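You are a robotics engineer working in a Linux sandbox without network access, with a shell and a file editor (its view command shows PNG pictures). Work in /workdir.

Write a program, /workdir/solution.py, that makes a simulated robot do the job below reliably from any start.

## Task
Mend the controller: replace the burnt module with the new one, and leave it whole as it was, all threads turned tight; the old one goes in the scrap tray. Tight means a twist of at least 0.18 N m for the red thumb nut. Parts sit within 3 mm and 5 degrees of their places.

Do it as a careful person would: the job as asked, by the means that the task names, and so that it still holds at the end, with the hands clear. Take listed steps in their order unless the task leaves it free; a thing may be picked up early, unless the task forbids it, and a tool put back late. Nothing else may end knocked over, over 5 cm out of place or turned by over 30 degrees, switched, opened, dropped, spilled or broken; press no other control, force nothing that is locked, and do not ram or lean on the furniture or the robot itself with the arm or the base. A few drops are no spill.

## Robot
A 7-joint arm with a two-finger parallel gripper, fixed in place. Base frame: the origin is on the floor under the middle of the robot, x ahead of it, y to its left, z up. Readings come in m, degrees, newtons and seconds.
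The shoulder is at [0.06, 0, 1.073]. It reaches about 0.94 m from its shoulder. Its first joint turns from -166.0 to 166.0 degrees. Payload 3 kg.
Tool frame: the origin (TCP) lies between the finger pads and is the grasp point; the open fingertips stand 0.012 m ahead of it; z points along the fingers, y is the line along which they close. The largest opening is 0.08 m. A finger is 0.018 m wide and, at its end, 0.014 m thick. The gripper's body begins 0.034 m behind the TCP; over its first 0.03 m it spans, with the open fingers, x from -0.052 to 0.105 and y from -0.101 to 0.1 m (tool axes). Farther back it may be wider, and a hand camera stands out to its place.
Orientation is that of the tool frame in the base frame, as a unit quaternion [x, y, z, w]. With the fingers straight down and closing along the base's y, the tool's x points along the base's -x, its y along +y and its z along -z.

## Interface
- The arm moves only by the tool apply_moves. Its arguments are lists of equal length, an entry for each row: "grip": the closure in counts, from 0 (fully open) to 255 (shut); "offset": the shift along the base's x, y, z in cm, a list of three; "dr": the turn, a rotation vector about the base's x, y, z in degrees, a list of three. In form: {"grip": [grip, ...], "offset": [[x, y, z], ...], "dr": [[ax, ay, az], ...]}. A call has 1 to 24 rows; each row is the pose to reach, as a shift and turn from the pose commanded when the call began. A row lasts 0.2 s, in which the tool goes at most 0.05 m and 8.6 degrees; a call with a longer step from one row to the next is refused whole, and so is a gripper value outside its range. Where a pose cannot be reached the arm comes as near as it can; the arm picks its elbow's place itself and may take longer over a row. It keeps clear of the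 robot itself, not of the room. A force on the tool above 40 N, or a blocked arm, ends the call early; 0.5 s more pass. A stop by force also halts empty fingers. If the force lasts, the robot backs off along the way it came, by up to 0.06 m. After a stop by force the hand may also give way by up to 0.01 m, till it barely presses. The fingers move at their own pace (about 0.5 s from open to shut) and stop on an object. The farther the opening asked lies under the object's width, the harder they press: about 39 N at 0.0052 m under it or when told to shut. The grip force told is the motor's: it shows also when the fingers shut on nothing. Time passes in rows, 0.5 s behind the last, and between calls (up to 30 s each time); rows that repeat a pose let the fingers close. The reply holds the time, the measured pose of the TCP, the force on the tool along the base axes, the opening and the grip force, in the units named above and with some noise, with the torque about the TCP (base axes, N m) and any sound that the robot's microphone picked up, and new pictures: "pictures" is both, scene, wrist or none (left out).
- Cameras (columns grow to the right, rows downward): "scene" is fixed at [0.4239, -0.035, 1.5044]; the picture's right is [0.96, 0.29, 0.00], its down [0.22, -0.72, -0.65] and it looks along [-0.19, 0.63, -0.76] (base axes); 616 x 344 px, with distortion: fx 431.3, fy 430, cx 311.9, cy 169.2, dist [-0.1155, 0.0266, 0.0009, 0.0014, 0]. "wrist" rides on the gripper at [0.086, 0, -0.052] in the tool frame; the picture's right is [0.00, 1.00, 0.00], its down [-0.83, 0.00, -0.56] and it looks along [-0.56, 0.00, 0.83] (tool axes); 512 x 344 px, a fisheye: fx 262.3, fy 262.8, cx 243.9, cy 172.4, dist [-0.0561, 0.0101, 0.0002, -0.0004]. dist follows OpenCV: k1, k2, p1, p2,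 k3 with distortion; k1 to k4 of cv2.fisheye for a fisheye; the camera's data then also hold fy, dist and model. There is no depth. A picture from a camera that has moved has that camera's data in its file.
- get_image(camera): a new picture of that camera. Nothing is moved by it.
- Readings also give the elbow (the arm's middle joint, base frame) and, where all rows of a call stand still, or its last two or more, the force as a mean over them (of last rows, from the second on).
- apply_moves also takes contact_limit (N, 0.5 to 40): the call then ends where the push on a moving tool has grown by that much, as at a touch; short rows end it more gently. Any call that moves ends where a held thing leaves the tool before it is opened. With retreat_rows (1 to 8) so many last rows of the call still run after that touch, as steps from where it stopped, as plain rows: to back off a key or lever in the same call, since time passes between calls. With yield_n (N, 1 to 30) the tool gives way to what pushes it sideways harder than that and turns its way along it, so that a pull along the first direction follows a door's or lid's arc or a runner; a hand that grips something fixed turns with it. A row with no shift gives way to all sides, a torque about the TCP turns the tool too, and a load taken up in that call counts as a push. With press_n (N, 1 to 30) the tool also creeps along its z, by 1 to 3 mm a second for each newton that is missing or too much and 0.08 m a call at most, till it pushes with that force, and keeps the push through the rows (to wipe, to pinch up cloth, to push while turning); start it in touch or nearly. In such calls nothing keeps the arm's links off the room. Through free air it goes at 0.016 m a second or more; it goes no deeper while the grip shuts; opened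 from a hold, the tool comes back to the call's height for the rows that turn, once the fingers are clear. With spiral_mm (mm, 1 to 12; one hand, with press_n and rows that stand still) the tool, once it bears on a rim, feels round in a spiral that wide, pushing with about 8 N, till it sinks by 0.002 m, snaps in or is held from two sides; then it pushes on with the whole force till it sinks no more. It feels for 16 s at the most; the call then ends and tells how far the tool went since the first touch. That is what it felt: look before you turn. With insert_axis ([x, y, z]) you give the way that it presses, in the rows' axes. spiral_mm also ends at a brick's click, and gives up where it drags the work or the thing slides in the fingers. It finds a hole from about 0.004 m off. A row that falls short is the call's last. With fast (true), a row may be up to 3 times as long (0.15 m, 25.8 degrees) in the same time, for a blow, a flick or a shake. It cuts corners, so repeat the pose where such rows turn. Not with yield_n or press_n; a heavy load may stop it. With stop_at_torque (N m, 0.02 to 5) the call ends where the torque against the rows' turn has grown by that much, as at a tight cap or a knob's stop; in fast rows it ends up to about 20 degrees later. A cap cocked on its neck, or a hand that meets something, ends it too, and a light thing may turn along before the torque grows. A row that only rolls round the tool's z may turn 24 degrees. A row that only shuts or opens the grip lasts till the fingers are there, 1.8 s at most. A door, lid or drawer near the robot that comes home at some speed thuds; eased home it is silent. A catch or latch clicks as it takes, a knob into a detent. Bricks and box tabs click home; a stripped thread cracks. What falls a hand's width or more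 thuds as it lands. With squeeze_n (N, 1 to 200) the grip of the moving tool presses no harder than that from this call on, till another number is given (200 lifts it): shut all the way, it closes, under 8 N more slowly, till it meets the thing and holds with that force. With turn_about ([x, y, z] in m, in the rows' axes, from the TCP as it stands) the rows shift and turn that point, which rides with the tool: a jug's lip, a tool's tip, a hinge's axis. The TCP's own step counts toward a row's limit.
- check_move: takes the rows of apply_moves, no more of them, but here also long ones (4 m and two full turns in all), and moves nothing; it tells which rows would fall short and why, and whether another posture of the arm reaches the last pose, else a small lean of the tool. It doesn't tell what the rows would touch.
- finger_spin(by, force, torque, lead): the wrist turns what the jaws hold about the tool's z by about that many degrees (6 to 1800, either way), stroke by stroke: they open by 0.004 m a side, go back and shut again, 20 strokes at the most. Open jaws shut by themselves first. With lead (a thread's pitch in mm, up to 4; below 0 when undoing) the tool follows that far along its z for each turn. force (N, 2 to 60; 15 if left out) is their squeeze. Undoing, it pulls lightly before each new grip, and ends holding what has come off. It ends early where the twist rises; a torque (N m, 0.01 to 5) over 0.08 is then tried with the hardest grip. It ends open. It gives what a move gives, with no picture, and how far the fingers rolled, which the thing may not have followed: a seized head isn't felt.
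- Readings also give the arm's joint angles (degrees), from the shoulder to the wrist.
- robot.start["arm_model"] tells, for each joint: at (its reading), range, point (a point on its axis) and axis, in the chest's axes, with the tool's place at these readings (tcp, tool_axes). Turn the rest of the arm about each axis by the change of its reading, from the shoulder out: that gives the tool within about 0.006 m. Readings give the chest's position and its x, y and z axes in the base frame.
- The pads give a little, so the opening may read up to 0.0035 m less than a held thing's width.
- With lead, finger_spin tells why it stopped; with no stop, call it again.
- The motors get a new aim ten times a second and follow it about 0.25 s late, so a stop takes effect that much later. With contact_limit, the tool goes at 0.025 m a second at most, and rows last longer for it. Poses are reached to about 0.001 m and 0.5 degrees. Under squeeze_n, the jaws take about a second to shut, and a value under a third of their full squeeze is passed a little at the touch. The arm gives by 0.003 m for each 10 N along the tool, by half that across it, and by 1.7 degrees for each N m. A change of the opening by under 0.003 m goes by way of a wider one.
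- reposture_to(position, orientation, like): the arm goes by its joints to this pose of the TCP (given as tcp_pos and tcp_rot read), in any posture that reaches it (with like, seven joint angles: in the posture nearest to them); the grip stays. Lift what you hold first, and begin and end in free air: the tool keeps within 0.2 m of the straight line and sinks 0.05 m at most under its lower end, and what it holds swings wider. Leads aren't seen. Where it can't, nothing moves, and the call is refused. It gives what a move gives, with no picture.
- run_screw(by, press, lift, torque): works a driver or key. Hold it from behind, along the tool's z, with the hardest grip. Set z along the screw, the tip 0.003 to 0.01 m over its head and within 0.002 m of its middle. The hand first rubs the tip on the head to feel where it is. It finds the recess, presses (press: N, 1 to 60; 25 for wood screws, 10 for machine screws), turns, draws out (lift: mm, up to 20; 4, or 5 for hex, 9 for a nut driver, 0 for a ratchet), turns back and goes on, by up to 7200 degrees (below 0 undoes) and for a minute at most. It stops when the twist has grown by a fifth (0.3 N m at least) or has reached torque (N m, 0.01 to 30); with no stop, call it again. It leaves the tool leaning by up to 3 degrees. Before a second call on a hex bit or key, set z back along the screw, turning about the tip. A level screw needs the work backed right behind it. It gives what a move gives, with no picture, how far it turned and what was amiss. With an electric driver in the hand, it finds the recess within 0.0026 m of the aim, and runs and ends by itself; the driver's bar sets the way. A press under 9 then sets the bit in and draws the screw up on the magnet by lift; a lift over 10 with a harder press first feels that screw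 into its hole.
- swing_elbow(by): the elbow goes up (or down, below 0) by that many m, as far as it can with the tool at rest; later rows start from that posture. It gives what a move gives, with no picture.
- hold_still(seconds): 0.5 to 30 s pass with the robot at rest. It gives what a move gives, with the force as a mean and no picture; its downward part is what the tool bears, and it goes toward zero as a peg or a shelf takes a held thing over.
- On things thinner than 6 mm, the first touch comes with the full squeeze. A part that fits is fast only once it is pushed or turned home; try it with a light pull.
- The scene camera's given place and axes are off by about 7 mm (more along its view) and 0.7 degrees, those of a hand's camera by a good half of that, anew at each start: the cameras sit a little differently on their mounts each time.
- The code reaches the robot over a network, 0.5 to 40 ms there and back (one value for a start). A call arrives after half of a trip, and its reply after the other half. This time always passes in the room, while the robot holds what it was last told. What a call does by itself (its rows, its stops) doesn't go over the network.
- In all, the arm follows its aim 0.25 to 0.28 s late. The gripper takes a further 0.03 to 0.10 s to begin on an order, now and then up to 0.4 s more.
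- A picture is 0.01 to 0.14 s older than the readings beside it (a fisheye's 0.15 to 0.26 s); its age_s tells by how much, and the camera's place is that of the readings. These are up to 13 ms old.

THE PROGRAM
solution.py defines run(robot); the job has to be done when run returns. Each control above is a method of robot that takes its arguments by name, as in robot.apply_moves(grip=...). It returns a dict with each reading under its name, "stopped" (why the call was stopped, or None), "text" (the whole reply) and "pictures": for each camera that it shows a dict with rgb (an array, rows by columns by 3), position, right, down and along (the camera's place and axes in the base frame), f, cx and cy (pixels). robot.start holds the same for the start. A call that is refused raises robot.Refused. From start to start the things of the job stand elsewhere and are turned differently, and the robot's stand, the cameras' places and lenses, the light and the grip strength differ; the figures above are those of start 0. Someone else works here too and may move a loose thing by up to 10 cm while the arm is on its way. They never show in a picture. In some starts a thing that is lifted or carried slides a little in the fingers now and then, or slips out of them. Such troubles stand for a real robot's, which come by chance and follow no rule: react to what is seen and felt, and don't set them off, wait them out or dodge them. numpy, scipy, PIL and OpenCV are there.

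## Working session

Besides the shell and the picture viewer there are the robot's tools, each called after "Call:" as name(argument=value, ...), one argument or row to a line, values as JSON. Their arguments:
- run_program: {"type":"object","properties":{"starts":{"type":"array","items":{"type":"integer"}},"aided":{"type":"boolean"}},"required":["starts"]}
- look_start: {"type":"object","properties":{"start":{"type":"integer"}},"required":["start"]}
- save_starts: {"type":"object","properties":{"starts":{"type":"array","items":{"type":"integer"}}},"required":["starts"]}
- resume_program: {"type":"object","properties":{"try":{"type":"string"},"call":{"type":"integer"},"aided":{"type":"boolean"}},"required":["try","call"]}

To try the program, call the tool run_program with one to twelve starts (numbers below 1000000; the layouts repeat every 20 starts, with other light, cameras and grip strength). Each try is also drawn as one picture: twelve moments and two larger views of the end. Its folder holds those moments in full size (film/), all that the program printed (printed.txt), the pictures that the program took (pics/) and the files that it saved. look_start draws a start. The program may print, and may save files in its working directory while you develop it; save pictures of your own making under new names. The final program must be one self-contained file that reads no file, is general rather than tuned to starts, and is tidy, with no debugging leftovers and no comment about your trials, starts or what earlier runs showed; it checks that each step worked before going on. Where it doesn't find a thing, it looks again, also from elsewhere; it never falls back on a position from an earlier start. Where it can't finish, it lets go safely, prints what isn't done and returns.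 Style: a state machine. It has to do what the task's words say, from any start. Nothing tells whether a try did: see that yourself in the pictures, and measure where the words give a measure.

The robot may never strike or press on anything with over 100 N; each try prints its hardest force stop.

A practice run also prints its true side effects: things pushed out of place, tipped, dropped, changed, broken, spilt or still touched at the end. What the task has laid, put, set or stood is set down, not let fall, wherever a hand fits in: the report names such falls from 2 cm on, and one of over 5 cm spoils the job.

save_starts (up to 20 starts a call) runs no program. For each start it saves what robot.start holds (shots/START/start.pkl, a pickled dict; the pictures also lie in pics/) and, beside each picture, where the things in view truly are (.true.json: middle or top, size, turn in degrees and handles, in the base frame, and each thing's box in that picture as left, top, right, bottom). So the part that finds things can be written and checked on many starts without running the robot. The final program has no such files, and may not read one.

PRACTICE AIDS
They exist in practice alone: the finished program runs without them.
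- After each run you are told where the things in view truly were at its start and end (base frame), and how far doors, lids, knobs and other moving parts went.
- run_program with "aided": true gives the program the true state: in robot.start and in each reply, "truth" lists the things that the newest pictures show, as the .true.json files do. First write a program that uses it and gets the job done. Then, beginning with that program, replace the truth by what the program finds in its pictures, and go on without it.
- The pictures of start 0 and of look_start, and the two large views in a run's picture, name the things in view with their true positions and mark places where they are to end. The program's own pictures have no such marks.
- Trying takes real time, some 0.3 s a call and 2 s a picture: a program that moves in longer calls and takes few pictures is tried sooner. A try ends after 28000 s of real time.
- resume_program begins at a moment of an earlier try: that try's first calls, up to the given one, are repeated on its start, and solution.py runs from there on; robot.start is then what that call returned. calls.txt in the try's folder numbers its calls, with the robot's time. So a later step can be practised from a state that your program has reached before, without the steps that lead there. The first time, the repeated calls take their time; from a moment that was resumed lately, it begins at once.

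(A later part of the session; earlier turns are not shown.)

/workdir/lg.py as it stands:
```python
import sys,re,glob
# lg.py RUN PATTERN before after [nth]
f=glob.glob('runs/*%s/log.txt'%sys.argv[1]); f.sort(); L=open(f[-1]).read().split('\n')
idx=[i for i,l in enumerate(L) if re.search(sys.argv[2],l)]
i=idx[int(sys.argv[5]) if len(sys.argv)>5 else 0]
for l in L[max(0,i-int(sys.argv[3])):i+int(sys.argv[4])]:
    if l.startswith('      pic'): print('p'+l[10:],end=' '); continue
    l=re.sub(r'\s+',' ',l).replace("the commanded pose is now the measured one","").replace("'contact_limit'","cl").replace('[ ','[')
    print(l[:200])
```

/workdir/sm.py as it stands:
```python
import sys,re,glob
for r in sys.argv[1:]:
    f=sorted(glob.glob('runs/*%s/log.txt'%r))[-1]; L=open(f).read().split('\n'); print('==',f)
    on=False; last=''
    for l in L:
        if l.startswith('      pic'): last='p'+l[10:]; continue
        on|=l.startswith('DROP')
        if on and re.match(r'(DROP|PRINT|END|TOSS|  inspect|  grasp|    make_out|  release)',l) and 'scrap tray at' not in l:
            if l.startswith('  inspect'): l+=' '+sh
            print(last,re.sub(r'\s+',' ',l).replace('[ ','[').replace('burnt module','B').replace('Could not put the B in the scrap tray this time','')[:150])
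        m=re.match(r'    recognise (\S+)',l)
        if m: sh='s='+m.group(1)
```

Call:
run_program(
  starts=[19000,19104,19206,19310,19416,19502,17001,17103,17205,17307,17411,17514],
  aided=true,
)

```text
start 19000: the program ran to its end; ended at 1664 s after 670 calls; force stops 0; side effects: none; picture: runs/025_start19000/film.png
truly, at the start (base frame, m): power module middle [0.392, 0.562, 0.799], turned -45.0 degrees; new module middle [0.276, 0.613, 0.754], turned 85.0 degrees; power module middle [0.463, 0.491, 0.799], turned -45.0 degrees; clamp bar middle [0.428, 0.527, 0.81], turned -45.0 degrees; red thumb nut middle [0.359, 0.596, 0.822], turned -45.0 degrees; red thumb nut middle [0.497, 0.457, 0.822], turned -45.0 degrees; burnt module middle [0.428, 0.527, 0.799], turned -45.0 degrees; scrap tray top [0.41, 0.353, 0.744], turned -65.0 degrees; pink foam pad middle [0.219, 0.559, 0.746], turned -42.0 degrees; orange lead middle [0.092, 0.715, 0.743]; scrap tray middle [0.41, 0.353, 0.752], turned -65.0 degrees
truly, at the end (base frame, m): power module middle [0.392, 0.562, 0.799], turned -45.0 degrees; new module middle [0.276, 0.613, 0.754], turned 85.0 degrees; power module middle [0.463, 0.492, 0.799], turned -45.0 degrees; clamp bar middle [0.403, 0.502, 0.805], turned -45.0 degrees; red thumb nut middle [0.336, 0.573, 0.792], turned 120.0 degrees; red thumb nut middle [0.471, 0.433, 0.792], turned 138.0 degrees; burnt module middle [0.416, 0.345, 0.763], turned 134.0 degrees; scrap tray top [0.42, 0.35, 0.744], turned -73.0 degrees; scrap tray middle [0.42, 0.35, 0.752], turned -73.0 degrees; heater controller block middle [0.428, 0.527, 0.782], turned -45.0 degrees; pink foam pad middle [0.219, 0.559, 0.746], turned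 -42.0 degrees; leaflet middle [0.502, 0.71, 0.873], turned -43.0 degrees
Could not put the burnt module in the scrap tray this time: the scrap tray does not seem to be where it was.
Done: the new module is in, both nuts are tight and the burnt module is in the tray.

start 19104: the program ran to its end; ended at 1250 s after 395 calls; force stops 0; side effects: none; picture: runs/025_start19104/film.png
truly, at the start (base frame, m): power module middle [0.43, 0.625, 0.799], turned 0.0 degrees; new module middle [0.341, 0.514, 0.766], turned -176.0 degrees; power module middle [0.53, 0.625, 0.799], turned 0.0 degrees; clamp bar middle [0.48, 0.625, 0.81], turned 0.0 degrees; red thumb nut middle [0.382, 0.625, 0.822], turned 0.0 degrees; red thumb nut middle [0.578, 0.625, 0.822], turned 0.0 degrees; burnt module middle [0.48, 0.625, 0.799], turned 0.0 degrees; scrap tray top [0.543, 0.484, 0.744], turned -115.0 degrees; orange lead middle [0.11, 0.521, 0.743]; orange plug middle [0.134, 0.626, 0.746], turned 0.0 degrees; orange plug middle [0.086, 0.626, 0.746], turned 0.0 degrees; black lead middle [0.012, 0.517, 0.743]; black plug middle [0.036, 0.622, 0.746], turned 0.0 degrees; black plug middle [-0.012, 0.622, 0.746], turned 0.0 degrees; pink foam pad middle [0.31, 0.528, 0.746], turned 5.0 degrees; yellow plug middle [-0.061, 0.626, 0.746], turned 0.0 degrees
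truly, at the end (base frame, m): power module middle [0.429, 0.623, 0.799], turned -1.0 degrees; new module middle [0.341, 0.514, 0.766], turned -176.0 degrees; power module middle [0.529, 0.622, 0.799], turned -1.0 degrees; clamp bar middle [0.478, 0.589, 0.805], turned -1.0 degrees; red thumb nut middle [0.38, 0.59, 0.792], turned 162.0 degrees; red thumb nut middle [0.576, 0.587, 0.792], turned -148.0 degrees; burnt module middle [0.559, 0.468, 0.763], turned -102.0 degrees; scrap tray top [0.548, 0.489, 0.744], turned -115.0 degrees; scrap tray middle [0.548, 0.489, 0.752], turned -115.0 degrees; heater controller block middle [0.479, 0.622, 0.782], turned -1.0 degrees; pink foam pad middle [0.31, 0.528, 0.746], turned 5.0 degrees; leaflet middle [0.458, 0.858, 0.873], turned -7.0 degrees
Done: the new module is in, both nuts are tight and the burnt module is in the tray.

start 19206: the program ran to its end; ended at 1027 s after 371 calls; force stops 0; side effects: none; picture: runs/025_start19206/film.png
truly, at the start (base frame, m): power module middle [0.428, 0.527, 0.799], turned -45.0 degrees; new module middle [0.23, 0.594, 0.754], turned -75.0 degrees; power module middle [0.499, 0.456, 0.799], turned -45.0 degrees; clamp bar middle [0.463, 0.491, 0.81], turned -45.0 degrees; red thumb nut middle [0.394, 0.561, 0.822], turned -45.0 degrees; red thumb nut middle [0.532, 0.422, 0.822], turned -45.0 degrees; burnt module middle [0.463, 0.491, 0.799], turned -45.0 degrees; scrap tray top [0.374, 0.388, 0.744], turned -106.0 degrees; pink foam pad middle [0.222, 0.526, 0.746], turned -33.0 degrees; orange lead middle [0.128, 0.679, 0.743]; black lead middle [0.056, 0.746, 0.743]; orange plug middle [0.219, 0.737, 0.746], turned -45.0 degrees; scrap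 tray middle [0.374, 0.388, 0.752], turned -106.0 degrees; orange plug middle [0.185, 0.771, 0.746], turned -45.0 degrees; black plug middle [0.147, 0.803, 0.746], turned -45.0 degrees; black plug middle [0.113, 0.837, 0.746], turned -45.0 degrees
truly, at the end (base frame, m): power module middle [0.428, 0.527, 0.799], turned -45.0 degrees; new module middle [0.23, 0.594, 0.754], turned -75.0 degrees; power module middle [0.498, 0.456, 0.799], turned -45.0 degrees; clamp bar middle [0.438, 0.467, 0.805], turned -45.0 degrees; red thumb nut middle [0.507, 0.397, 0.792], turned 136.0 degrees; burnt module middle [0.377, 0.383, 0.757], turned 173.0 degrees; scrap tray top [0.372, 0.385, 0.744], turned -104.0 degrees; scrap tray middle [0.372, 0.385, 0.752], turned -104.0 degrees; heater controller block middle [0.463, 0.491, 0.782], turned -45.0 degrees; pink foam pad middle [0.222, 0.526, 0.746], turned -33.0 degrees; leaflet middle [0.607, 0.707, 0.873], turned -50.0 degrees; orange plug middle [0.219, 0.737, 0.746], turned -45.0 degrees; orange lead middle [0.128, 0.679, 0.743]; orange plug middle [0.185, 0.771, 0.746], turned -45.0 degrees
Done: the new module is in, both nuts are tight and the burnt module is in the tray.

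start 19310: the program ran to its end; ended at 1006 s after 405 calls; force stops 0; side effects: none; picture: runs/025_start19310/film.png
truly, at the start (base frame, m): power module middle [0.357, 0.598, 0.799], turned -45.0 degrees; new module middle [0.191, 0.697, 0.754], turned 106.0 degrees; power module middle [0.428, 0.527, 0.799], turned -45.0 degrees; clamp bar middle [0.392, 0.562, 0.81], turned -45.0 degrees; red thumb nut middle [0.323, 0.631, 0.822], turned -45.0 degrees; red thumb nut middle [0.462, 0.493, 0.822], turned -45.0 degrees; burnt module middle [0.392, 0.562, 0.799], turned -45.0 degrees; scrap tray top [0.405, 0.377, 0.744], turned -37.0 degrees; scrap tray middle [0.405, 0.377, 0.752], turned -37.0 degrees; heater controller block middle [0.392, 0.562, 0.782], turned -45.0 degrees; pink foam pad middle [0.184, 0.594, 0.746], turned -42.0 degrees; leaflet middle [0.564, 0.773, 0.873], turned -54.0 degrees
truly, at the end (base frame, m): power module middle [0.356, 0.597, 0.799], turned -45.0 degrees; new module middle [0.191, 0.697, 0.754], turned 106.0 degrees; power module middle [0.427, 0.527, 0.799], turned -45.0 degrees; clamp bar middle [0.365, 0.537, 0.805], turned -45.0 degrees; red thumb nut middle [0.297, 0.607, 0.792], turned 117.0 degrees; red thumb nut middle [0.435, 0.467, 0.792], turned 137.0 degrees; burnt module middle [0.414, 0.361, 0.757], turned 107.0 degrees; scrap tray top [0.405, 0.377, 0.744], turned -36.0 degrees; scrap tray middle [0.405, 0.377, 0.752], turned -36.0 degrees; heater controller block middle [0.392, 0.562, 0.782], turned -45.0 degrees; pink foam pad middle [0.184, 0.594, 0.746], turned -42.0 degrees; leaflet middle [0.564, 0.773, 0.873], turned -54.0 degrees
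Done: the new module is in, both nuts are tight and the burnt module is in the tray.

start 19416: the program ran to its end; ended at 1331 s after 476 calls; force stops 0; side effects: none; picture: runs/025_start19416/film.png
truly, at the start (base frame, m): power module middle [0.499, 0.598, 0.799], turned -45.0 degrees; new module middle [0.644, 0.452, 0.754], turned -12.0 degrees; power module middle [0.569, 0.527, 0.799], turned -45.0 degrees; clamp bar middle [0.534, 0.562, 0.81], turned -45.0 degrees; red thumb nut middle [0.465, 0.631, 0.822], turned -45.0 degrees; red thumb nut middle [0.603, 0.493, 0.822], turned -45.0 degrees; burnt module middle [0.534, 0.562, 0.799], turned -45.0 degrees; scrap tray top [0.44, 0.465, 0.744], turned -132.0 degrees; scrap tray middle [0.44, 0.465, 0.752], turned -132.0 degrees; pink foam pad middle [0.325, 0.594, 0.746], turned -42.0 degrees; heater controller block middle [0.534, 0.562, 0.782], turned -45.0 degrees
truly, at the end (base frame, m): power module middle [0.498, 0.598, 0.799], turned -45.0 degrees; new module middle [0.644, 0.452, 0.754], turned -12.0 degrees; power module middle [0.569, 0.527, 0.799], turned -45.0 degrees; clamp bar middle [0.509, 0.538, 0.805], turned -45.0 degrees; red thumb nut middle [0.439, 0.607, 0.792], turned 127.0 degrees; red thumb nut middle [0.577, 0.469, 0.792], turned 141.0 degrees; burnt module middle [0.452, 0.48, 0.758], turned -21.0 degrees; scrap tray top [0.438, 0.466, 0.744], turned -133.0 degrees; scrap tray middle [0.438, 0.466, 0.752], turned -133.0 degrees; heater controller block middle [0.533, 0.562, 0.782], turned -45.0 degrees; pink foam pad middle [0.325, 0.594, 0.746], turned -42.0 degrees; leaflet middle [0.707, 0.728, 0.873], turned -53.0 degrees; orange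 plug middle [0.29, 0.808, 0.746], turned -45.0 degrees; orange lead middle [0.198, 0.75, 0.743]; orange plug middle [0.256, 0.841, 0.746], turned -45.0 degrees
Done: the new module is in, both nuts are tight and the burnt module is in the tray.

start 19502: the program ran to its end; ended at 1260 s after 512 calls; force stops 0; side effects: none; picture: runs/025_start19502/film.png
truly, at the start (base frame, m): power module middle [0.428, 0.598, 0.799], turned -45.0 degrees; new module middle [0.308, 0.678, 0.754], turned 158.0 degrees; power module middle [0.499, 0.527, 0.799], turned -45.0 degrees; clamp bar middle [0.463, 0.562, 0.81], turned -45.0 degrees; red thumb nut middle [0.394, 0.631, 0.822], turned -45.0 degrees; red thumb nut middle [0.532, 0.493, 0.822], turned -45.0 degrees; burnt module middle [0.463, 0.562, 0.799], turned -45.0 degrees; scrap tray top [0.477, 0.352, 0.744], turned -68.0 degrees; pink foam pad middle [0.255, 0.594, 0.746], turned -42.0 degrees; heater controller block middle [0.463, 0.562, 0.782], turned -45.0 degrees; scrap tray middle [0.477, 0.352, 0.752], turned -68.0 degrees
truly, at the end (base frame, m): power module middle [0.428, 0.597, 0.799], turned -45.0 degrees; new module middle [0.308, 0.678, 0.754], turned 158.0 degrees; power module middle [0.498, 0.526, 0.799], turned -45.0 degrees; clamp bar middle [0.439, 0.538, 0.805], turned -45.0 degrees; red thumb nut middle [0.508, 0.468, 0.792], turned 139.0 degrees; burnt module middle [0.475, 0.352, 0.757], turned -42.0 degrees; scrap tray top [0.478, 0.35, 0.744], turned -69.0 degrees; scrap tray middle [0.478, 0.35, 0.752], turned -69.0 degrees; heater controller block middle [0.463, 0.562, 0.782], turned -45.0 degrees; pink foam pad middle [0.255, 0.594, 0.746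], turned -42.0 degrees; leaflet middle [0.605, 0.732, 0.873], turned -35.0 degrees
Done: the new module is in, both nuts are tight and the burnt module is in the tray.

start 17001: the program ran to its end; ended at 1940 s after 914 calls; force stops 0; side effects: none; picture: runs/025_start17001/film.png
truly, at the start (base frame, m): power module middle [0.357, 0.668, 0.799], turned -45.0 degrees; new module middle [0.173, 0.744, 0.754], turned -79.0 degrees; power module middle [0.428, 0.598, 0.799], turned -45.0 degrees; clamp bar middle [0.392, 0.633, 0.81], turned -45.0 degrees; red thumb nut middle [0.323, 0.702, 0.822], turned -45.0 degrees; red thumb nut middle [0.462, 0.564, 0.822], turned -45.0 degrees; burnt module middle [0.392, 0.633, 0.799], turned -45.0 degrees; scrap tray top [0.334, 0.501, 0.744], turned 120.0 degrees; pink foam pad middle [0.184, 0.665, 0.746], turned -42.0 degrees; scrap tray middle [0.334, 0.501, 0.752], turned 120.0 degrees; orange lead middle [0.057, 0.821, 0.743]; heater controller block middle [0.392, 0.633, 0.782], turned -45.0 degrees
truly, at the end (base frame, m): power module middle [0.357, 0.666, 0.799], turned -45.0 degrees; new module middle [0.393, 0.631, 0.799], turned -45.0 degrees; power module middle [0.428, 0.596, 0.799], turned -45.0 degrees; clamp bar middle [0.369, 0.607, 0.805], turned -44.0 degrees; red thumb nut middle [0.3, 0.676, 0.792], turned 103.0 degrees; red thumb nut middle [0.439, 0.538, 0.792], turned 115.0 degrees; burnt module middle [0.337, 0.499, 0.758], turned -44.0 degrees; scrap tray top [0.334, 0.501, 0.744], turned 120.0 degrees; heater controller block middle [0.393, 0.631, 0.782], turned -45.0 degrees; scrap tray middle [0.334, 0.501, 0.752], turned 120.0 degrees; leaflet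 middle [0.501, 0.805, 0.873], turned -56.0 degrees; pink foam pad middle [0.181, 0.66, 0.746], turned -42.0 degrees; orange plug middle [0.148, 0.878, 0.746], turned -45.0 degrees; orange lead middle [0.057, 0.821, 0.743]; orange plug middle [0.115, 0.912, 0.746], turned -45.0 degrees
Could not fit the new module this time: something is in the hand's way.
Could not fit the new module this time: the new module slipped out of the fingers.
Could not fit the new module this time: something is in the hand's way.
Done: the new module is in, both nuts are tight and the burnt module is in the tray.

start 17103: the program ran to its end; ended at 1178 s after 473 calls; force stops 0; side effects: none; picture: runs/025_start17103/film.png
truly, at the start (base frame, m): power module middle [0.392, 0.491, 0.799], turned -45.0 degrees; new module middle [0.178, 0.545, 0.76], turned 13.0 degrees; power module middle [0.463, 0.421, 0.799], turned -45.0 degrees; clamp bar middle [0.428, 0.456, 0.81], turned -45.0 degrees; red thumb nut middle [0.359, 0.525, 0.822], turned -45.0 degrees; red thumb nut middle [0.497, 0.387, 0.822], turned -45.0 degrees; burnt module middle [0.428, 0.456, 0.799], turned -45.0 degrees; scrap tray top [0.552, 0.291, 0.744], turned 122.0 degrees; pink foam pad middle [0.213, 0.496, 0.746], turned -74.0 degrees; orange lead middle [0.092, 0.644, 0.743]; orange plug middle [0.184, 0.701, 0.746], turned -45.0 degrees; black lead middle [0.02, 0.71, 0.743]; orange plug middle [0.15, 0.735, 0.746], turned -45.0 degrees; black plug middle [0.112, 0.768, 0.746], turned -45.0 degrees; heater controller block middle [0.428, 0.456, 0.782], turned -45.0 degrees; black plug middle [0.078, 0.802, 0.746], turned -45.0 degrees
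truly, at the end (base frame, m): power module middle [0.392, 0.49, 0.799], turned -45.0 degrees; new module middle [0.296, 0.456, 0.753], turned -21.0 degrees; power module middle [0.463, 0.42, 0.799], turned -45.0 degrees; clamp bar middle [0.403, 0.43, 0.805], turned -45.0 degrees; red thumb nut middle [0.334, 0.499, 0.792], turned 116.0 degrees; red thumb nut middle [0.472, 0.361, 0.792], turned 143.0 degrees; burnt module middle [0.552, 0.287, 0.758], turned -13.0 degrees; scrap tray top [0.552, 0.291, 0.744], turned 122.0 degrees; pink foam pad middle [0.214, 0.492, 0.746], turned -74.0 degrees; heater controller block middle [0.428, 0.455, 0.782], turned -45.0 degrees; orange plug middle [0.184, 0.701, 0.746], turned -45.0 degrees; orange lead middle [0.092, 0.644, 0.743]; orange plug middle [0.15, 0.735, 0.746], turned -45.0 degrees; scrap tray middle [0.552, 0.291, 0.752], turned 122.0 degrees; black plug middle [0.112, 0.768, 0.746], turned -45.0 degrees; leaflet middle [0.613, 0.651, 0.873], turned -38.0 degrees
Could not put the burnt module in the scrap tray this time: the burnt module slipped out of the fingers.
Could not fit the new module this time: the arm stopped on its way: out of reach.
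Could not fit the new module this time: the arm stopped on its way: out of reach.
Could not fit the new module this time: the arm stopped on its way: out of reach.
Could not fit the new module this time: the arm stopped on its way: out of reach.
Could not fit the new module this time: the arm stopped on its way: out of reach.
Could not fit the new module this time: the arm stopped on its way: out of reach.
Not done: the new module into its socket; the clamp bar back onto its studs; both thumb nuts tight.

start 17205: the program ran to its end; ended at 1450 s after 646 calls; force stops 0; side effects: none; picture: runs/025_start17205/film.png
truly, at the start (base frame, m): power module middle [0.322, 0.633, 0.799], turned -45.0 degrees; new module middle [0.195, 0.744, 0.754], turned -159.0 degrees; power module middle [0.392, 0.562, 0.799], turned -45.0 degrees; clamp bar middle [0.357, 0.598, 0.81], turned -45.0 degrees; red thumb nut middle [0.288, 0.667, 0.822], turned -45.0 degrees; red thumb nut middle [0.426, 0.528, 0.822], turned -45.0 degrees; burnt module middle [0.357, 0.598, 0.799], turned -45.0 degrees; scrap tray top [0.334, 0.444, 0.744], turned -53.0 degrees; pink foam pad middle [0.148, 0.629, 0.746], turned -42.0 degrees; scrap tray middle [0.334, 0.444, 0.752], turned -53.0 degrees; heater controller block middle [0.357, 0.598, 0.782], turned -45.0 degrees
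truly, at the end (base frame, m): power module middle [0.321, 0.633, 0.799], turned -45.0 degrees; new module middle [0.356, 0.597, 0.799], turned -46.0 degrees; power module middle [0.392, 0.562, 0.799], turned -45.0 degrees; clamp bar middle [0.333, 0.573, 0.805], turned -45.0 degrees; red thumb nut middle [0.264, 0.643, 0.792], turned 120.0 degrees; red thumb nut middle [0.4, 0.503, 0.792], turned 142.0 degrees; burnt module middle [0.335, 0.444, 0.758], turned -37.0 degrees; scrap tray top [0.334, 0.444, 0.744], turned -53.0 degrees; heater controller block middle [0.356, 0.598, 0.782], turned -45.0 degrees; scrap tray middle [0.334, 0.444, 0.752], turned -53.0 degrees; pink foam pad middle [0.148, 0.629, 0.746], turned -42.0 degrees; leaflet middle [0.538, 0.8, 0.873], turned -39.0 degrees; orange plug middle [0.113, 0.843, 0.746], turned -45.0 degrees; orange lead middle [0.022, 0.785, 0.743]; orange plug middle [0.079, 0.877, 0.746], turned -45.0 degrees
Done: the new module is in, both nuts are tight and the burnt module is in the tray.

start 17307: the program ran to its end; ended at 1548 s after 684 calls; force stops 0; side effects: none; picture: runs/025_start17307/film.png
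truly, at the start (base frame, m): power module middle [0.392, 0.562, 0.799], turned -45.0 degrees; new module middle [0.275, 0.637, 0.766], turned -123.0 degrees; power module middle [0.463, 0.491, 0.799], turned -45.0 degrees; clamp bar middle [0.428, 0.527, 0.81], turned -45.0 degrees; red thumb nut middle [0.359, 0.596, 0.822], turned -45.0 degrees; red thumb nut middle [0.497, 0.457, 0.822], turned -45.0 degrees; burnt module middle [0.428, 0.527, 0.799], turned -45.0 degrees; scrap tray top [0.352, 0.418, 0.744], turned 17.0 degrees; scrap tray middle [0.352, 0.418, 0.752], turned 17.0 degrees; pink foam pad middle [0.242, 0.645, 0.746], turned -49.0 degrees; heater controller block middle [0.428, 0.527, 0.782], turned -45.0 degrees
truly, at the end (base frame, m): power module middle [0.392, 0.562, 0.799], turned -45.0 degrees; new module middle [0.429, 0.523, 0.799], turned 107.0 degrees; power module middle [0.463, 0.491, 0.799], turned -45.0 degrees; clamp bar middle [0.405, 0.505, 0.805], turned -45.0 degrees; red thumb nut middle [0.334, 0.573, 0.792], turned 125.0 degrees; red thumb nut middle [0.476, 0.436, 0.792], turned 141.0 degrees; burnt module middle [0.351, 0.417, 0.758], turned -42.0 degrees; scrap tray top [0.352, 0.418, 0.744], turned 17.0 degrees; heater controller block middle [0.427, 0.527, 0.782], turned -45.0 degrees; leaflet middle [0.558, 0.67, 0.873], turned -45.0 degrees; scrap tray middle [0.352, 0.418, 0.752], turned 17.0 degrees; pink foam pad middle [0.227, 0.656, 0.746], turned -34.0 degrees; orange plug middle [0.184, 0.772, 0.746], turned -45.0 degrees
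Could not fit the new module this time: the fingers did not close on the new module.
Could not fit the new module this time: something is in the hand's way.
Could not fit the new module this time: something is in the hand's way.
Could not fit the new module this time: something is in the hand's way.
Could not fit the new module this time: the new module does not seem to be where it was.
Could not fit the new module this time: the new module does not seem to be where it was.
Not done: the new module into its socket; the clamp bar back onto its studs; both thumb nuts tight.

start 17411: the program ran to its end; ended at 1372 s after 607 calls; force stops 0; side effects: none; picture: runs/025_start17411/film.png
truly, at the start (base frame, m): power module middle [0.357, 0.598, 0.799], turned -45.0 degrees; new module middle [0.245, 0.532, 0.754], turned -42.0 degrees; power module middle [0.428, 0.527, 0.799], turned -45.0 degrees; clamp bar middle [0.392, 0.562, 0.81], turned -45.0 degrees; red thumb nut middle [0.323, 0.631, 0.822], turned -45.0 degrees; red thumb nut middle [0.462, 0.493, 0.822], turned -45.0 degrees; burnt module middle [0.392, 0.562, 0.799], turned -45.0 degrees; scrap tray top [0.37, 0.381, 0.744], turned -62.0 degrees; scrap tray middle [0.37, 0.381, 0.752], turned -62.0 degrees; pink foam pad middle [0.184, 0.594, 0.746], turned -42.0 degrees; heater controller block middle [0.392, 0.562, 0.782], turned -45.0 degrees
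truly, at the end (base frame, m): power module middle [0.357, 0.598, 0.799], turned -45.0 degrees; new module middle [0.393, 0.562, 0.799], turned -45.0 degrees; power module middle [0.428, 0.527, 0.799], turned -45.0 degrees; clamp bar middle [0.368, 0.539, 0.805], turned -45.0 degrees; red thumb nut middle [0.301, 0.608, 0.792], turned 119.0 degrees; red thumb nut middle [0.437, 0.469, 0.792], turned 146.0 degrees; burnt module middle [0.373, 0.38, 0.758], turned -47.0 degrees; scrap tray top [0.37, 0.381, 0.744], turned -62.0 degrees; heater controller block middle [0.393, 0.562, 0.782], turned -45.0 degrees; scrap tray middle [0.37, 0.381, 0.752], turned -62.0 degrees; leaflet middle [0.529, 0.765, 0.873], turned -34.0 degrees; pink foam pad middle [0.184, 0.594, 0.746], turned -42.0 degrees; orange plug middle [0.148, 0.808, 0.746], turned -45.0 degrees; orange lead middle [0.057, 0.75, 0.743]; orange plug middle [0.115, 0.841, 0.746], turned -45.0 degrees
Could not fit the new module this time: the new module does not seem to be where it was.
Done: the new module is in, both nuts are tight and the burnt module is in the tray.

start 17514: the program ran to its end; ended at 1726 s after 799 calls; force stops 0; side effects: none; picture: runs/025_start17514/film.png
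truly, at the start (base frame, m): power module middle [0.392, 0.562, 0.799], turned -45.0 degrees; new module middle [0.267, 0.61, 0.754], turned 140.0 degrees; power module middle [0.463, 0.491, 0.799], turned -45.0 degrees; clamp bar middle [0.428, 0.527, 0.81], turned -45.0 degrees; red thumb nut middle [0.359, 0.596, 0.822], turned -45.0 degrees; red thumb nut middle [0.497, 0.457, 0.822], turned -45.0 degrees; burnt module middle [0.428, 0.527, 0.799], turned -45.0 degrees; scrap tray top [0.474, 0.324, 0.744], turned -49.0 degrees; pink foam pad middle [0.219, 0.559, 0.746], turned -42.0 degrees; heater controller block middle [0.428, 0.527, 0.782], turned -45.0 degrees; orange lead middle [0.092, 0.715, 0.743]; orange plug middle [0.184, 0.772, 0.746], turned -45.0 degrees; orange plug middle [0.15, 0.806, 0.746], turned -45.0 degrees; scrap tray middle [0.474, 0.324, 0.752], turned -49.0 degrees; black lead middle [0.02, 0.781, 0.743]; leaflet middle [0.531, 0.695, 0.873], turned -40.0 degrees
truly, at the end (base frame, m): power module middle [0.392, 0.562, 0.799], turned -45.0 degrees; new module middle [0.427, 0.527, 0.799], turned -46.0 degrees; power module middle [0.462, 0.491, 0.799], turned -45.0 degrees; clamp bar middle [0.402, 0.503, 0.805], turned -45.0 degrees; red thumb nut middle [0.335, 0.57, 0.792], turned 114.0 degrees; red thumb nut middle [0.472, 0.431, 0.792], turned -35.0 degrees; burnt module middle [0.476, 0.322, 0.758], turned -49.0 degrees; scrap tray top [0.474, 0.324, 0.744], turned -49.0 degrees; heater controller block middle [0.427, 0.526, 0.782], turned -45.0 degrees; leaflet middle [0.531, 0.695, 0.873], turned -40.0 degrees; scrap tray middle [0.474, 0.324, 0.752], turned -49.0 degrees; pink foam pad middle [0.211, 0.558,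 0.746], turned -44.0 degrees; orange plug middle [0.184, 0.772, 0.746], turned -45.0 degrees; orange lead middle [0.092, 0.715, 0.743]; orange plug middle [0.15, 0.806, 0.746], turned -45.0 degrees
Done: the new module is in, both nuts are tight and the burnt module is in the tray.
```

```bash
cd /workdir && for r in runs/025_*; do echo -n "$(basename $r): drops $(grep -c '^DROP' $r/log.txt) $(grep -h '^END\|MISTAKEN\|TOSS' $r/log.txt | tr '\n' ' ');  "; done; echo; python lg.py 025_start17103 "out of reach\." 16 12 0 | cut -c1-230
```

```text
025_start17001: drops 4 END after 4 ;  025_start17103: drops 1 ;  025_start17205: drops 4 END after 4 ;  025_start17307: drops 3 ;  025_start17411: drops 4 END after 4 ;  025_start17514: drops 4 END after 4 ;  025_start19000: drops 5 END after 5 ;  025_start19104: drops 5 END after 5 ;  025_start19206: drops 4 TOSS FAILED something is in the hand's way END after 5 ;  025_start19310: drops 5 END after 5 ;  025_start19416: drops 4   MISTAKEN burnt module TOSS FAILED the fingers did not close on the burnt module   MISTAKEN burnt module END after 5 ;  025_start19502: drops 5   MISTAKEN burnt module END after 5 ;  
p121  apply t=887 [-96.6 -92.9 60.7] yaw 158.9 lean 0.1 F [-0.3, 0.4, 0.1] gap 20.1/0 q7 -159 
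 apply t=888 [-97.1 -93.6 60.7] yaw 166.2 lean 0.0 F [-0.3, -0.1, 0.1] gap 20.1/0 q7 -166 
p122  tabs 0.00
 grasp new module Site None 0.0s
 apply t=893 [144.6 -147. 164.3] yaw 14.9 lean 3.6 F [0.2, 0.0, 0.1] gap 20.1/0 q7 -13 
 apply t=894 [169.8 -151.9 175.2] yaw -0.1 lean 4.1 F [-0.5, -0.2, -0.4] gap 20.1/0 q7 0 
p123  apply t=897 [-0.6 -53.4 174.3] yaw -0.1 lean 4.1 F [-0.7, -0.5, -0.2] gap 20.1/0 q7 -4 
p124  apply t=899 [-168.3 -152.3 175.1] yaw -0.1 lean 4.1 F [-0.4, 0.3, 0.6] gap 20.1/0 q7 26 
p125  grasp new module Rest (array([-97.2, -98.2, -20. ]), 'yaw -155 lean 34 open 0.032 room 4.0', 'skew', 0) 22.1s
 apply t=908 [-123.5 -118.6 78. ] yaw 132.4 lean 21.0 F [0.0, 0.0, 0.6] gap 20.1/0 q7 -165 
 apply t=910 [-114.7 -110.4 59.9] yaw 156.7 lean 25.6 F [-0.3, 0.5, 0.6] gap 20.1/0 q7 -209 out of reach, approached as far as the arm can: row 5 (row 5: the arm would meet the robot's body; short by 
PRINT Could not fit the new module this time: the arm stopped on its way: out of reach.
STATE t=910 SURVEY_BENCH None
 apply t=915 [123. -146.5 157.3] yaw 26.0 lean 2.4 F [0.5, -0.1, -0.3] gap 20.1/0 q7 -77 
 apply t=917 [170.2 -153.1 176.3] yaw -0.2 lean 4.2 F [-0.5, -0.8, 1.0] gap 20.1/0 q7 -55 
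p126  apply t=919 [0.2 -52.2 175. ] yaw -0.2 lean 4.3 F [0.7, 0.3, 0.5] gap 20.1/0 q7 -33 
p127  apply t=922 [-169.6 -153.7 174.8] yaw -0.2 lean 4.2 F [-0.6, 0.1, 0.4] gap 20.1/0 q7 -6 
p128  refit 0.95 [230.3 100.3 0.2] [-0.5 -0.6 0. ] 0.03
 recognise 0.75 scrap tray at [205. -27.5 -32.6] yaw 166.6 tilt 0.0 (3 views, 0.3s)
 recognise 0.27 scrap tray at [-388.5 -33.3 -32.2] yaw -90.4 tilt 0.0 (3 views, 0.3s)
```

```bash
cd /workdir && python sm.py 025_start17307 | grep -v "make_out -\?0.0\|inspect False.*s=-\?0.[01]" | sed 's/new module/N/g; s/Could not fit the N this time//' | tail -32 | cut -c1-135
```

```text
p155  grasp N Site (array([0.3, 0.4, 20.7]), 'yaw -0 lean 0 open 0.035 room 2.8', 'skew', 0) 4.8s
p158 DROP N [-32.6 -4.9 65.5] tray [-185.8 -29.8 -21.7]
p164  inspect False N at [-31.5 -6.4 51. ] yaw 11.5 tilt 30.8 ERR [-26.7 -5.3 38. ] dyaw -165.4 true tilt 112 s=0.31
p170  inspect True N at [-7. -1.4 17.9] yaw -177.6 tilt 114.4 ERR [-0.6 -1.6 2.2] dyaw 5.4 true tilt 112 s=0.84
p175  inspect True N at [-7. -1.4 18.1] yaw -177.2 tilt 113.8 ERR [-0.4 -1.5 2.5] dyaw 5.9 true tilt 112 s=1.00
p177  grasp N Site None 0.0s
p180  grasp N Rest (array([-7.6, -0.2, 37.7]), 'yaw -43 lean 14 open 0.060 room -0.5', 'skew', 38) 17.2s
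p181 PRINT : the fingers did not close on the N.
p187  inspect False N at [3.4 -5.5 29.6] yaw 63.1 tilt 108.9 ERR [2.4 -3.8 14. ] dyaw -87.8 true tilt 109 s=0.34
p193  inspect True N at [-0.4 -2.2 18.3] yaw 151.2 tilt 111.0 ERR [-1.6 -0.2 2.6] dyaw 0.1 true tilt 109 s=0.63
p198  inspect True N at [-0.5 -2. 18.3] yaw 153.4 tilt 110.9 ERR [-1.6 -0.1 2.5] dyaw 2.5 true tilt 109 s=0.82
p200  grasp N Site None 0.0s
p203  grasp N Rest (array([-1.9, -1.1, 25.4]), 'yaw 147 lean 0 open 0.040 room -0.7', 'skew', 0) 5.8s
p204 PRINT : something is in the hand's way.
p210  inspect True N at [0.2 -1.9 17.6] yaw 153.2 tilt 110.7 ERR [-0.6 0.3 2.9] dyaw 4.2 true tilt 111 s=0.95
p212  grasp N Site None 0.0s
p215  grasp N Rest (array([-2. , -2.3, 26.6]), 'yaw -32 lean 14 open 0.040 room -1.0', 'skew', 0) 6.5s
p216 PRINT : something is in the hand's way.
p222  inspect True N at [0.5 -0.6 17.7] yaw 154.1 tilt 112.2 ERR [-1. -0.5 2.9] dyaw 3.2 true tilt 110 s=0.90
p224  grasp N Site None 0.0s
p227  grasp N Rest (array([-2.4, -2.4, 27.8]), 'yaw 151 lean 30 open 0.040 room -0.7', 'skew', 0) 8.5s
p228 PRINT : something is in the hand's way.
p234  inspect True N at [0.5 -0.1 18. ] yaw 157.5 tilt 115.2 ERR [-1.1 0. 3.1] dyaw 5.6 true tilt 110 s=0.66
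p236  grasp N Site None 0.0s
p239  grasp N Rest (array([0.8, 3.3, 28.1]), 'yaw 147 lean 30 open 0.042 room -0.5', 'skew', 0) 5.8s
p240 PRINT : the N does not seem to be where it was.
p246  inspect True N at [0.6 0.1 17.7] yaw 152.1 tilt 113.1 ERR [-1. 0.2 2.9] dyaw 0.1 true tilt 110 s=0.83
p251  inspect True N at [0.4 -0.1 17.9] yaw 151.3 tilt 113.2 ERR [-1. 0.2 3. ] dyaw -0.6 true tilt 110 s=0.84
p253  grasp N Site None 0.0s
p256  grasp N Rest (array([0.3, 3.4, 28. ]), 'yaw 153 lean 30 open 0.041 room -0.7', 'skew', 0) 7.4s
p257 PRINT : the N does not seem to be where it was.
p257 PRINT Not done: the N into its socket; the clamp bar back onto its studs; both thumb nuts tight.
```

```bash
cd /workdir && ls && wc -l src/*.py && cat build.py && cat ed.py && cat lg.py
```

```text
blk.py
build.py
cal.pkl
cal005.pkl
data_tail.py
dbg.py
dbg_tail.py
drop_tail.py
e20.py
ed.py
ev.py
exp2_tail.py
exp_tail.py
explib.py
final_018.py
final_023.py
geo.py
ih.py
lg.py
lib.py
mc.pkl
mc.py
mont.py
ms.py
o1.py
o2.py
o3.pkl
o3.py
o4.py
o5.py
o6.py
o7.py
off.py
pics
pl.py
rl.py
runs
shots
sm.py
solution.py
src
src_010
src_011
src_017
src_018
src_020
src_022
src_023
src_025
st.py
start0
t1.py
t2.py
t3.py
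t4.py
t5.py
t6.py
t7.py
t8.py
t9.py
t_cal.py
t_cal2.py
t_mod0.py
tlib.py
toss_tail.py
trc.py
u1.py
u2.py
u3.py
u4.py
u5.py
u6.py
v
vis.py
w1.py
w2.pkl
w2.py
w3.py
w4.py
w5.py
w6.py
w7.py
y1.py
y2.py
y3.py
z1.pkl
z1.py
z10.py
z11.py
z12.py
z13.pkl
z13.py
z2.py
z3.py
z4.py
z5.py
z6.py
z7.py
z8.pkl
z8.py
z9.py
  188 src/a_geometry.py
  234 src/b_vision.py
  147 src/c_search.py
  166 src/d_arm.py
  292 src/e_bench.py
  187 src/f_plan.py
  325 src/g_skills.py
  304 src/h_job.py
 1843 total
import sys,glob
s=''.join(open(f).read() for f in sorted(glob.glob('src/[a-y]_*.py')))
open('lib.py','w').write(s)
if len(sys.argv)>1:
    if sys.argv[1]!='final': s+=''.join(open(f).read() for f in sys.argv[1:])
    open('solution.py','w').write(s)
def sub(f,a,b,n=1):
    s=open(f).read(); assert s.count(a)>=1,(f,a); assert n==0 or s.count(a)==n,(f,a,s.count(a)); open(f,'w').write(s.replace(a,b))
def cut(f,a,b,new=''):
    s=open(f).read(); i=s.index(a); j=s.index(b,i) if b else len(s); open(f,'w').write(s[:i]+new+s[j:])
A,B,C,D,Ee,F,G,H=['/workdir/src/'+x for x in 'a_geometry.py b_vision.py c_search.py d_arm.py e_bench.py f_plan.py g_skills.py h_job.py'.split()]
T='/workdir/dbg_tail.py'
import sys,re,glob
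# lg.py RUN PATTERN before after [nth]
f=glob.glob('runs/*%s/log.txt'%sys.argv[1]); f.sort(); L=open(f[-1]).read().split('\n')
idx=[i for i,l in enumerate(L) if re.search(sys.argv[2],l)]
i=idx[int(sys.argv[5]) if len(sys.argv)>5 else 0]
for l in L[max(0,i-int(sys.argv[3])):i+int(sys.argv[4])]:
    if l.startswith('      pic'): print('p'+l[10:],end=' '); continue
    l=re.sub(r'\s+',' ',l).replace("the commanded pose is now the measured one","").replace("'contact_limit'","cl").replace('[ ','[')
    print(l[:200])
```

```bash
cd /workdir && python lg.py 025_start19416 MISTAKEN 6 6 | cut -c1-220; echo ------; python lg.py 025_start19502 MISTAKEN 6 6 | cut -c1-220
```

```text
p90  apply t=776 [-6.2 -66.5 88.5] yaw 0.0 lean 0.1 F [-0.4, -0.7, -0.3] gap 19.7/0 q7 19 
p91  apply t=779 [-5.8 -66.6 88.3] yaw 80.1 lean 0.3 F [-0.5, 0.1, 0.3] gap 19.7/0 q7 -54 
p92  recognise 0.18 burnt module at [-1.2 -67.2 -8.7] yaw 1.2 tilt 0.0 ERR [16.3 90.1 15. ] dyaw -157.9 true tilt 146 (3 views, 10.2s)
 MISTAKEN burnt module
 inspect False burnt module at [-1.2 -67.2 -8.7] yaw 1.2 tilt 0.0 ERR [16.3 90.1 15. ] dyaw -157.9 true tilt 146
 apply t=786 [-397.9 -93.5 63.7] yaw -0.1 lean 0.3 F [0.4, 0.4, -1.1] gap 19.7/0 q7 45 
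p93  apply t=789 [-397.6 -93.1 64.1] yaw 79.8 lean 0.2 F [0.2, -0.4, 0.0] gap 19.7/0 q7 -32 
p94 
------
p66  apply t=629 [72.3 -64.3 126.8] yaw 0.3 lean 0.2 F [0.4, -0.2, 0.1] gap 20.0/0 q7 8 
p67  apply t=632 [70.8 -63.8 127.6] yaw 79.9 lean 0.3 F [0.2, -0.6, -0.3] gap 20.0/0 q7 -66 
p68  recognise 0.00 burnt module at [73. -63.5 36.4] yaw -3.4 tilt 0.0 ERR [-12.3 20.6 64.9] dyaw 19.3 true tilt 99 (3 views, 10.0s)
 MISTAKEN burnt module
 inspect False burnt module at [73. -63.5 36.4] yaw -3.4 tilt 0.0 ERR [-12.3 20.6 64.9] dyaw 19.3 true tilt 99
 apply t=639 [169.1 -153.5 174.4] yaw 0.1 lean 4.4 F [-0.3, 0.3, -0.2] gap 20.0/0 q7 -4 
p69  apply t=641 [-2.1 -52. 175.8] yaw 0.1 lean 4.1 F [0.0, -0.5, 0.5] gap 20.0/0 q7 16 
p70 
```

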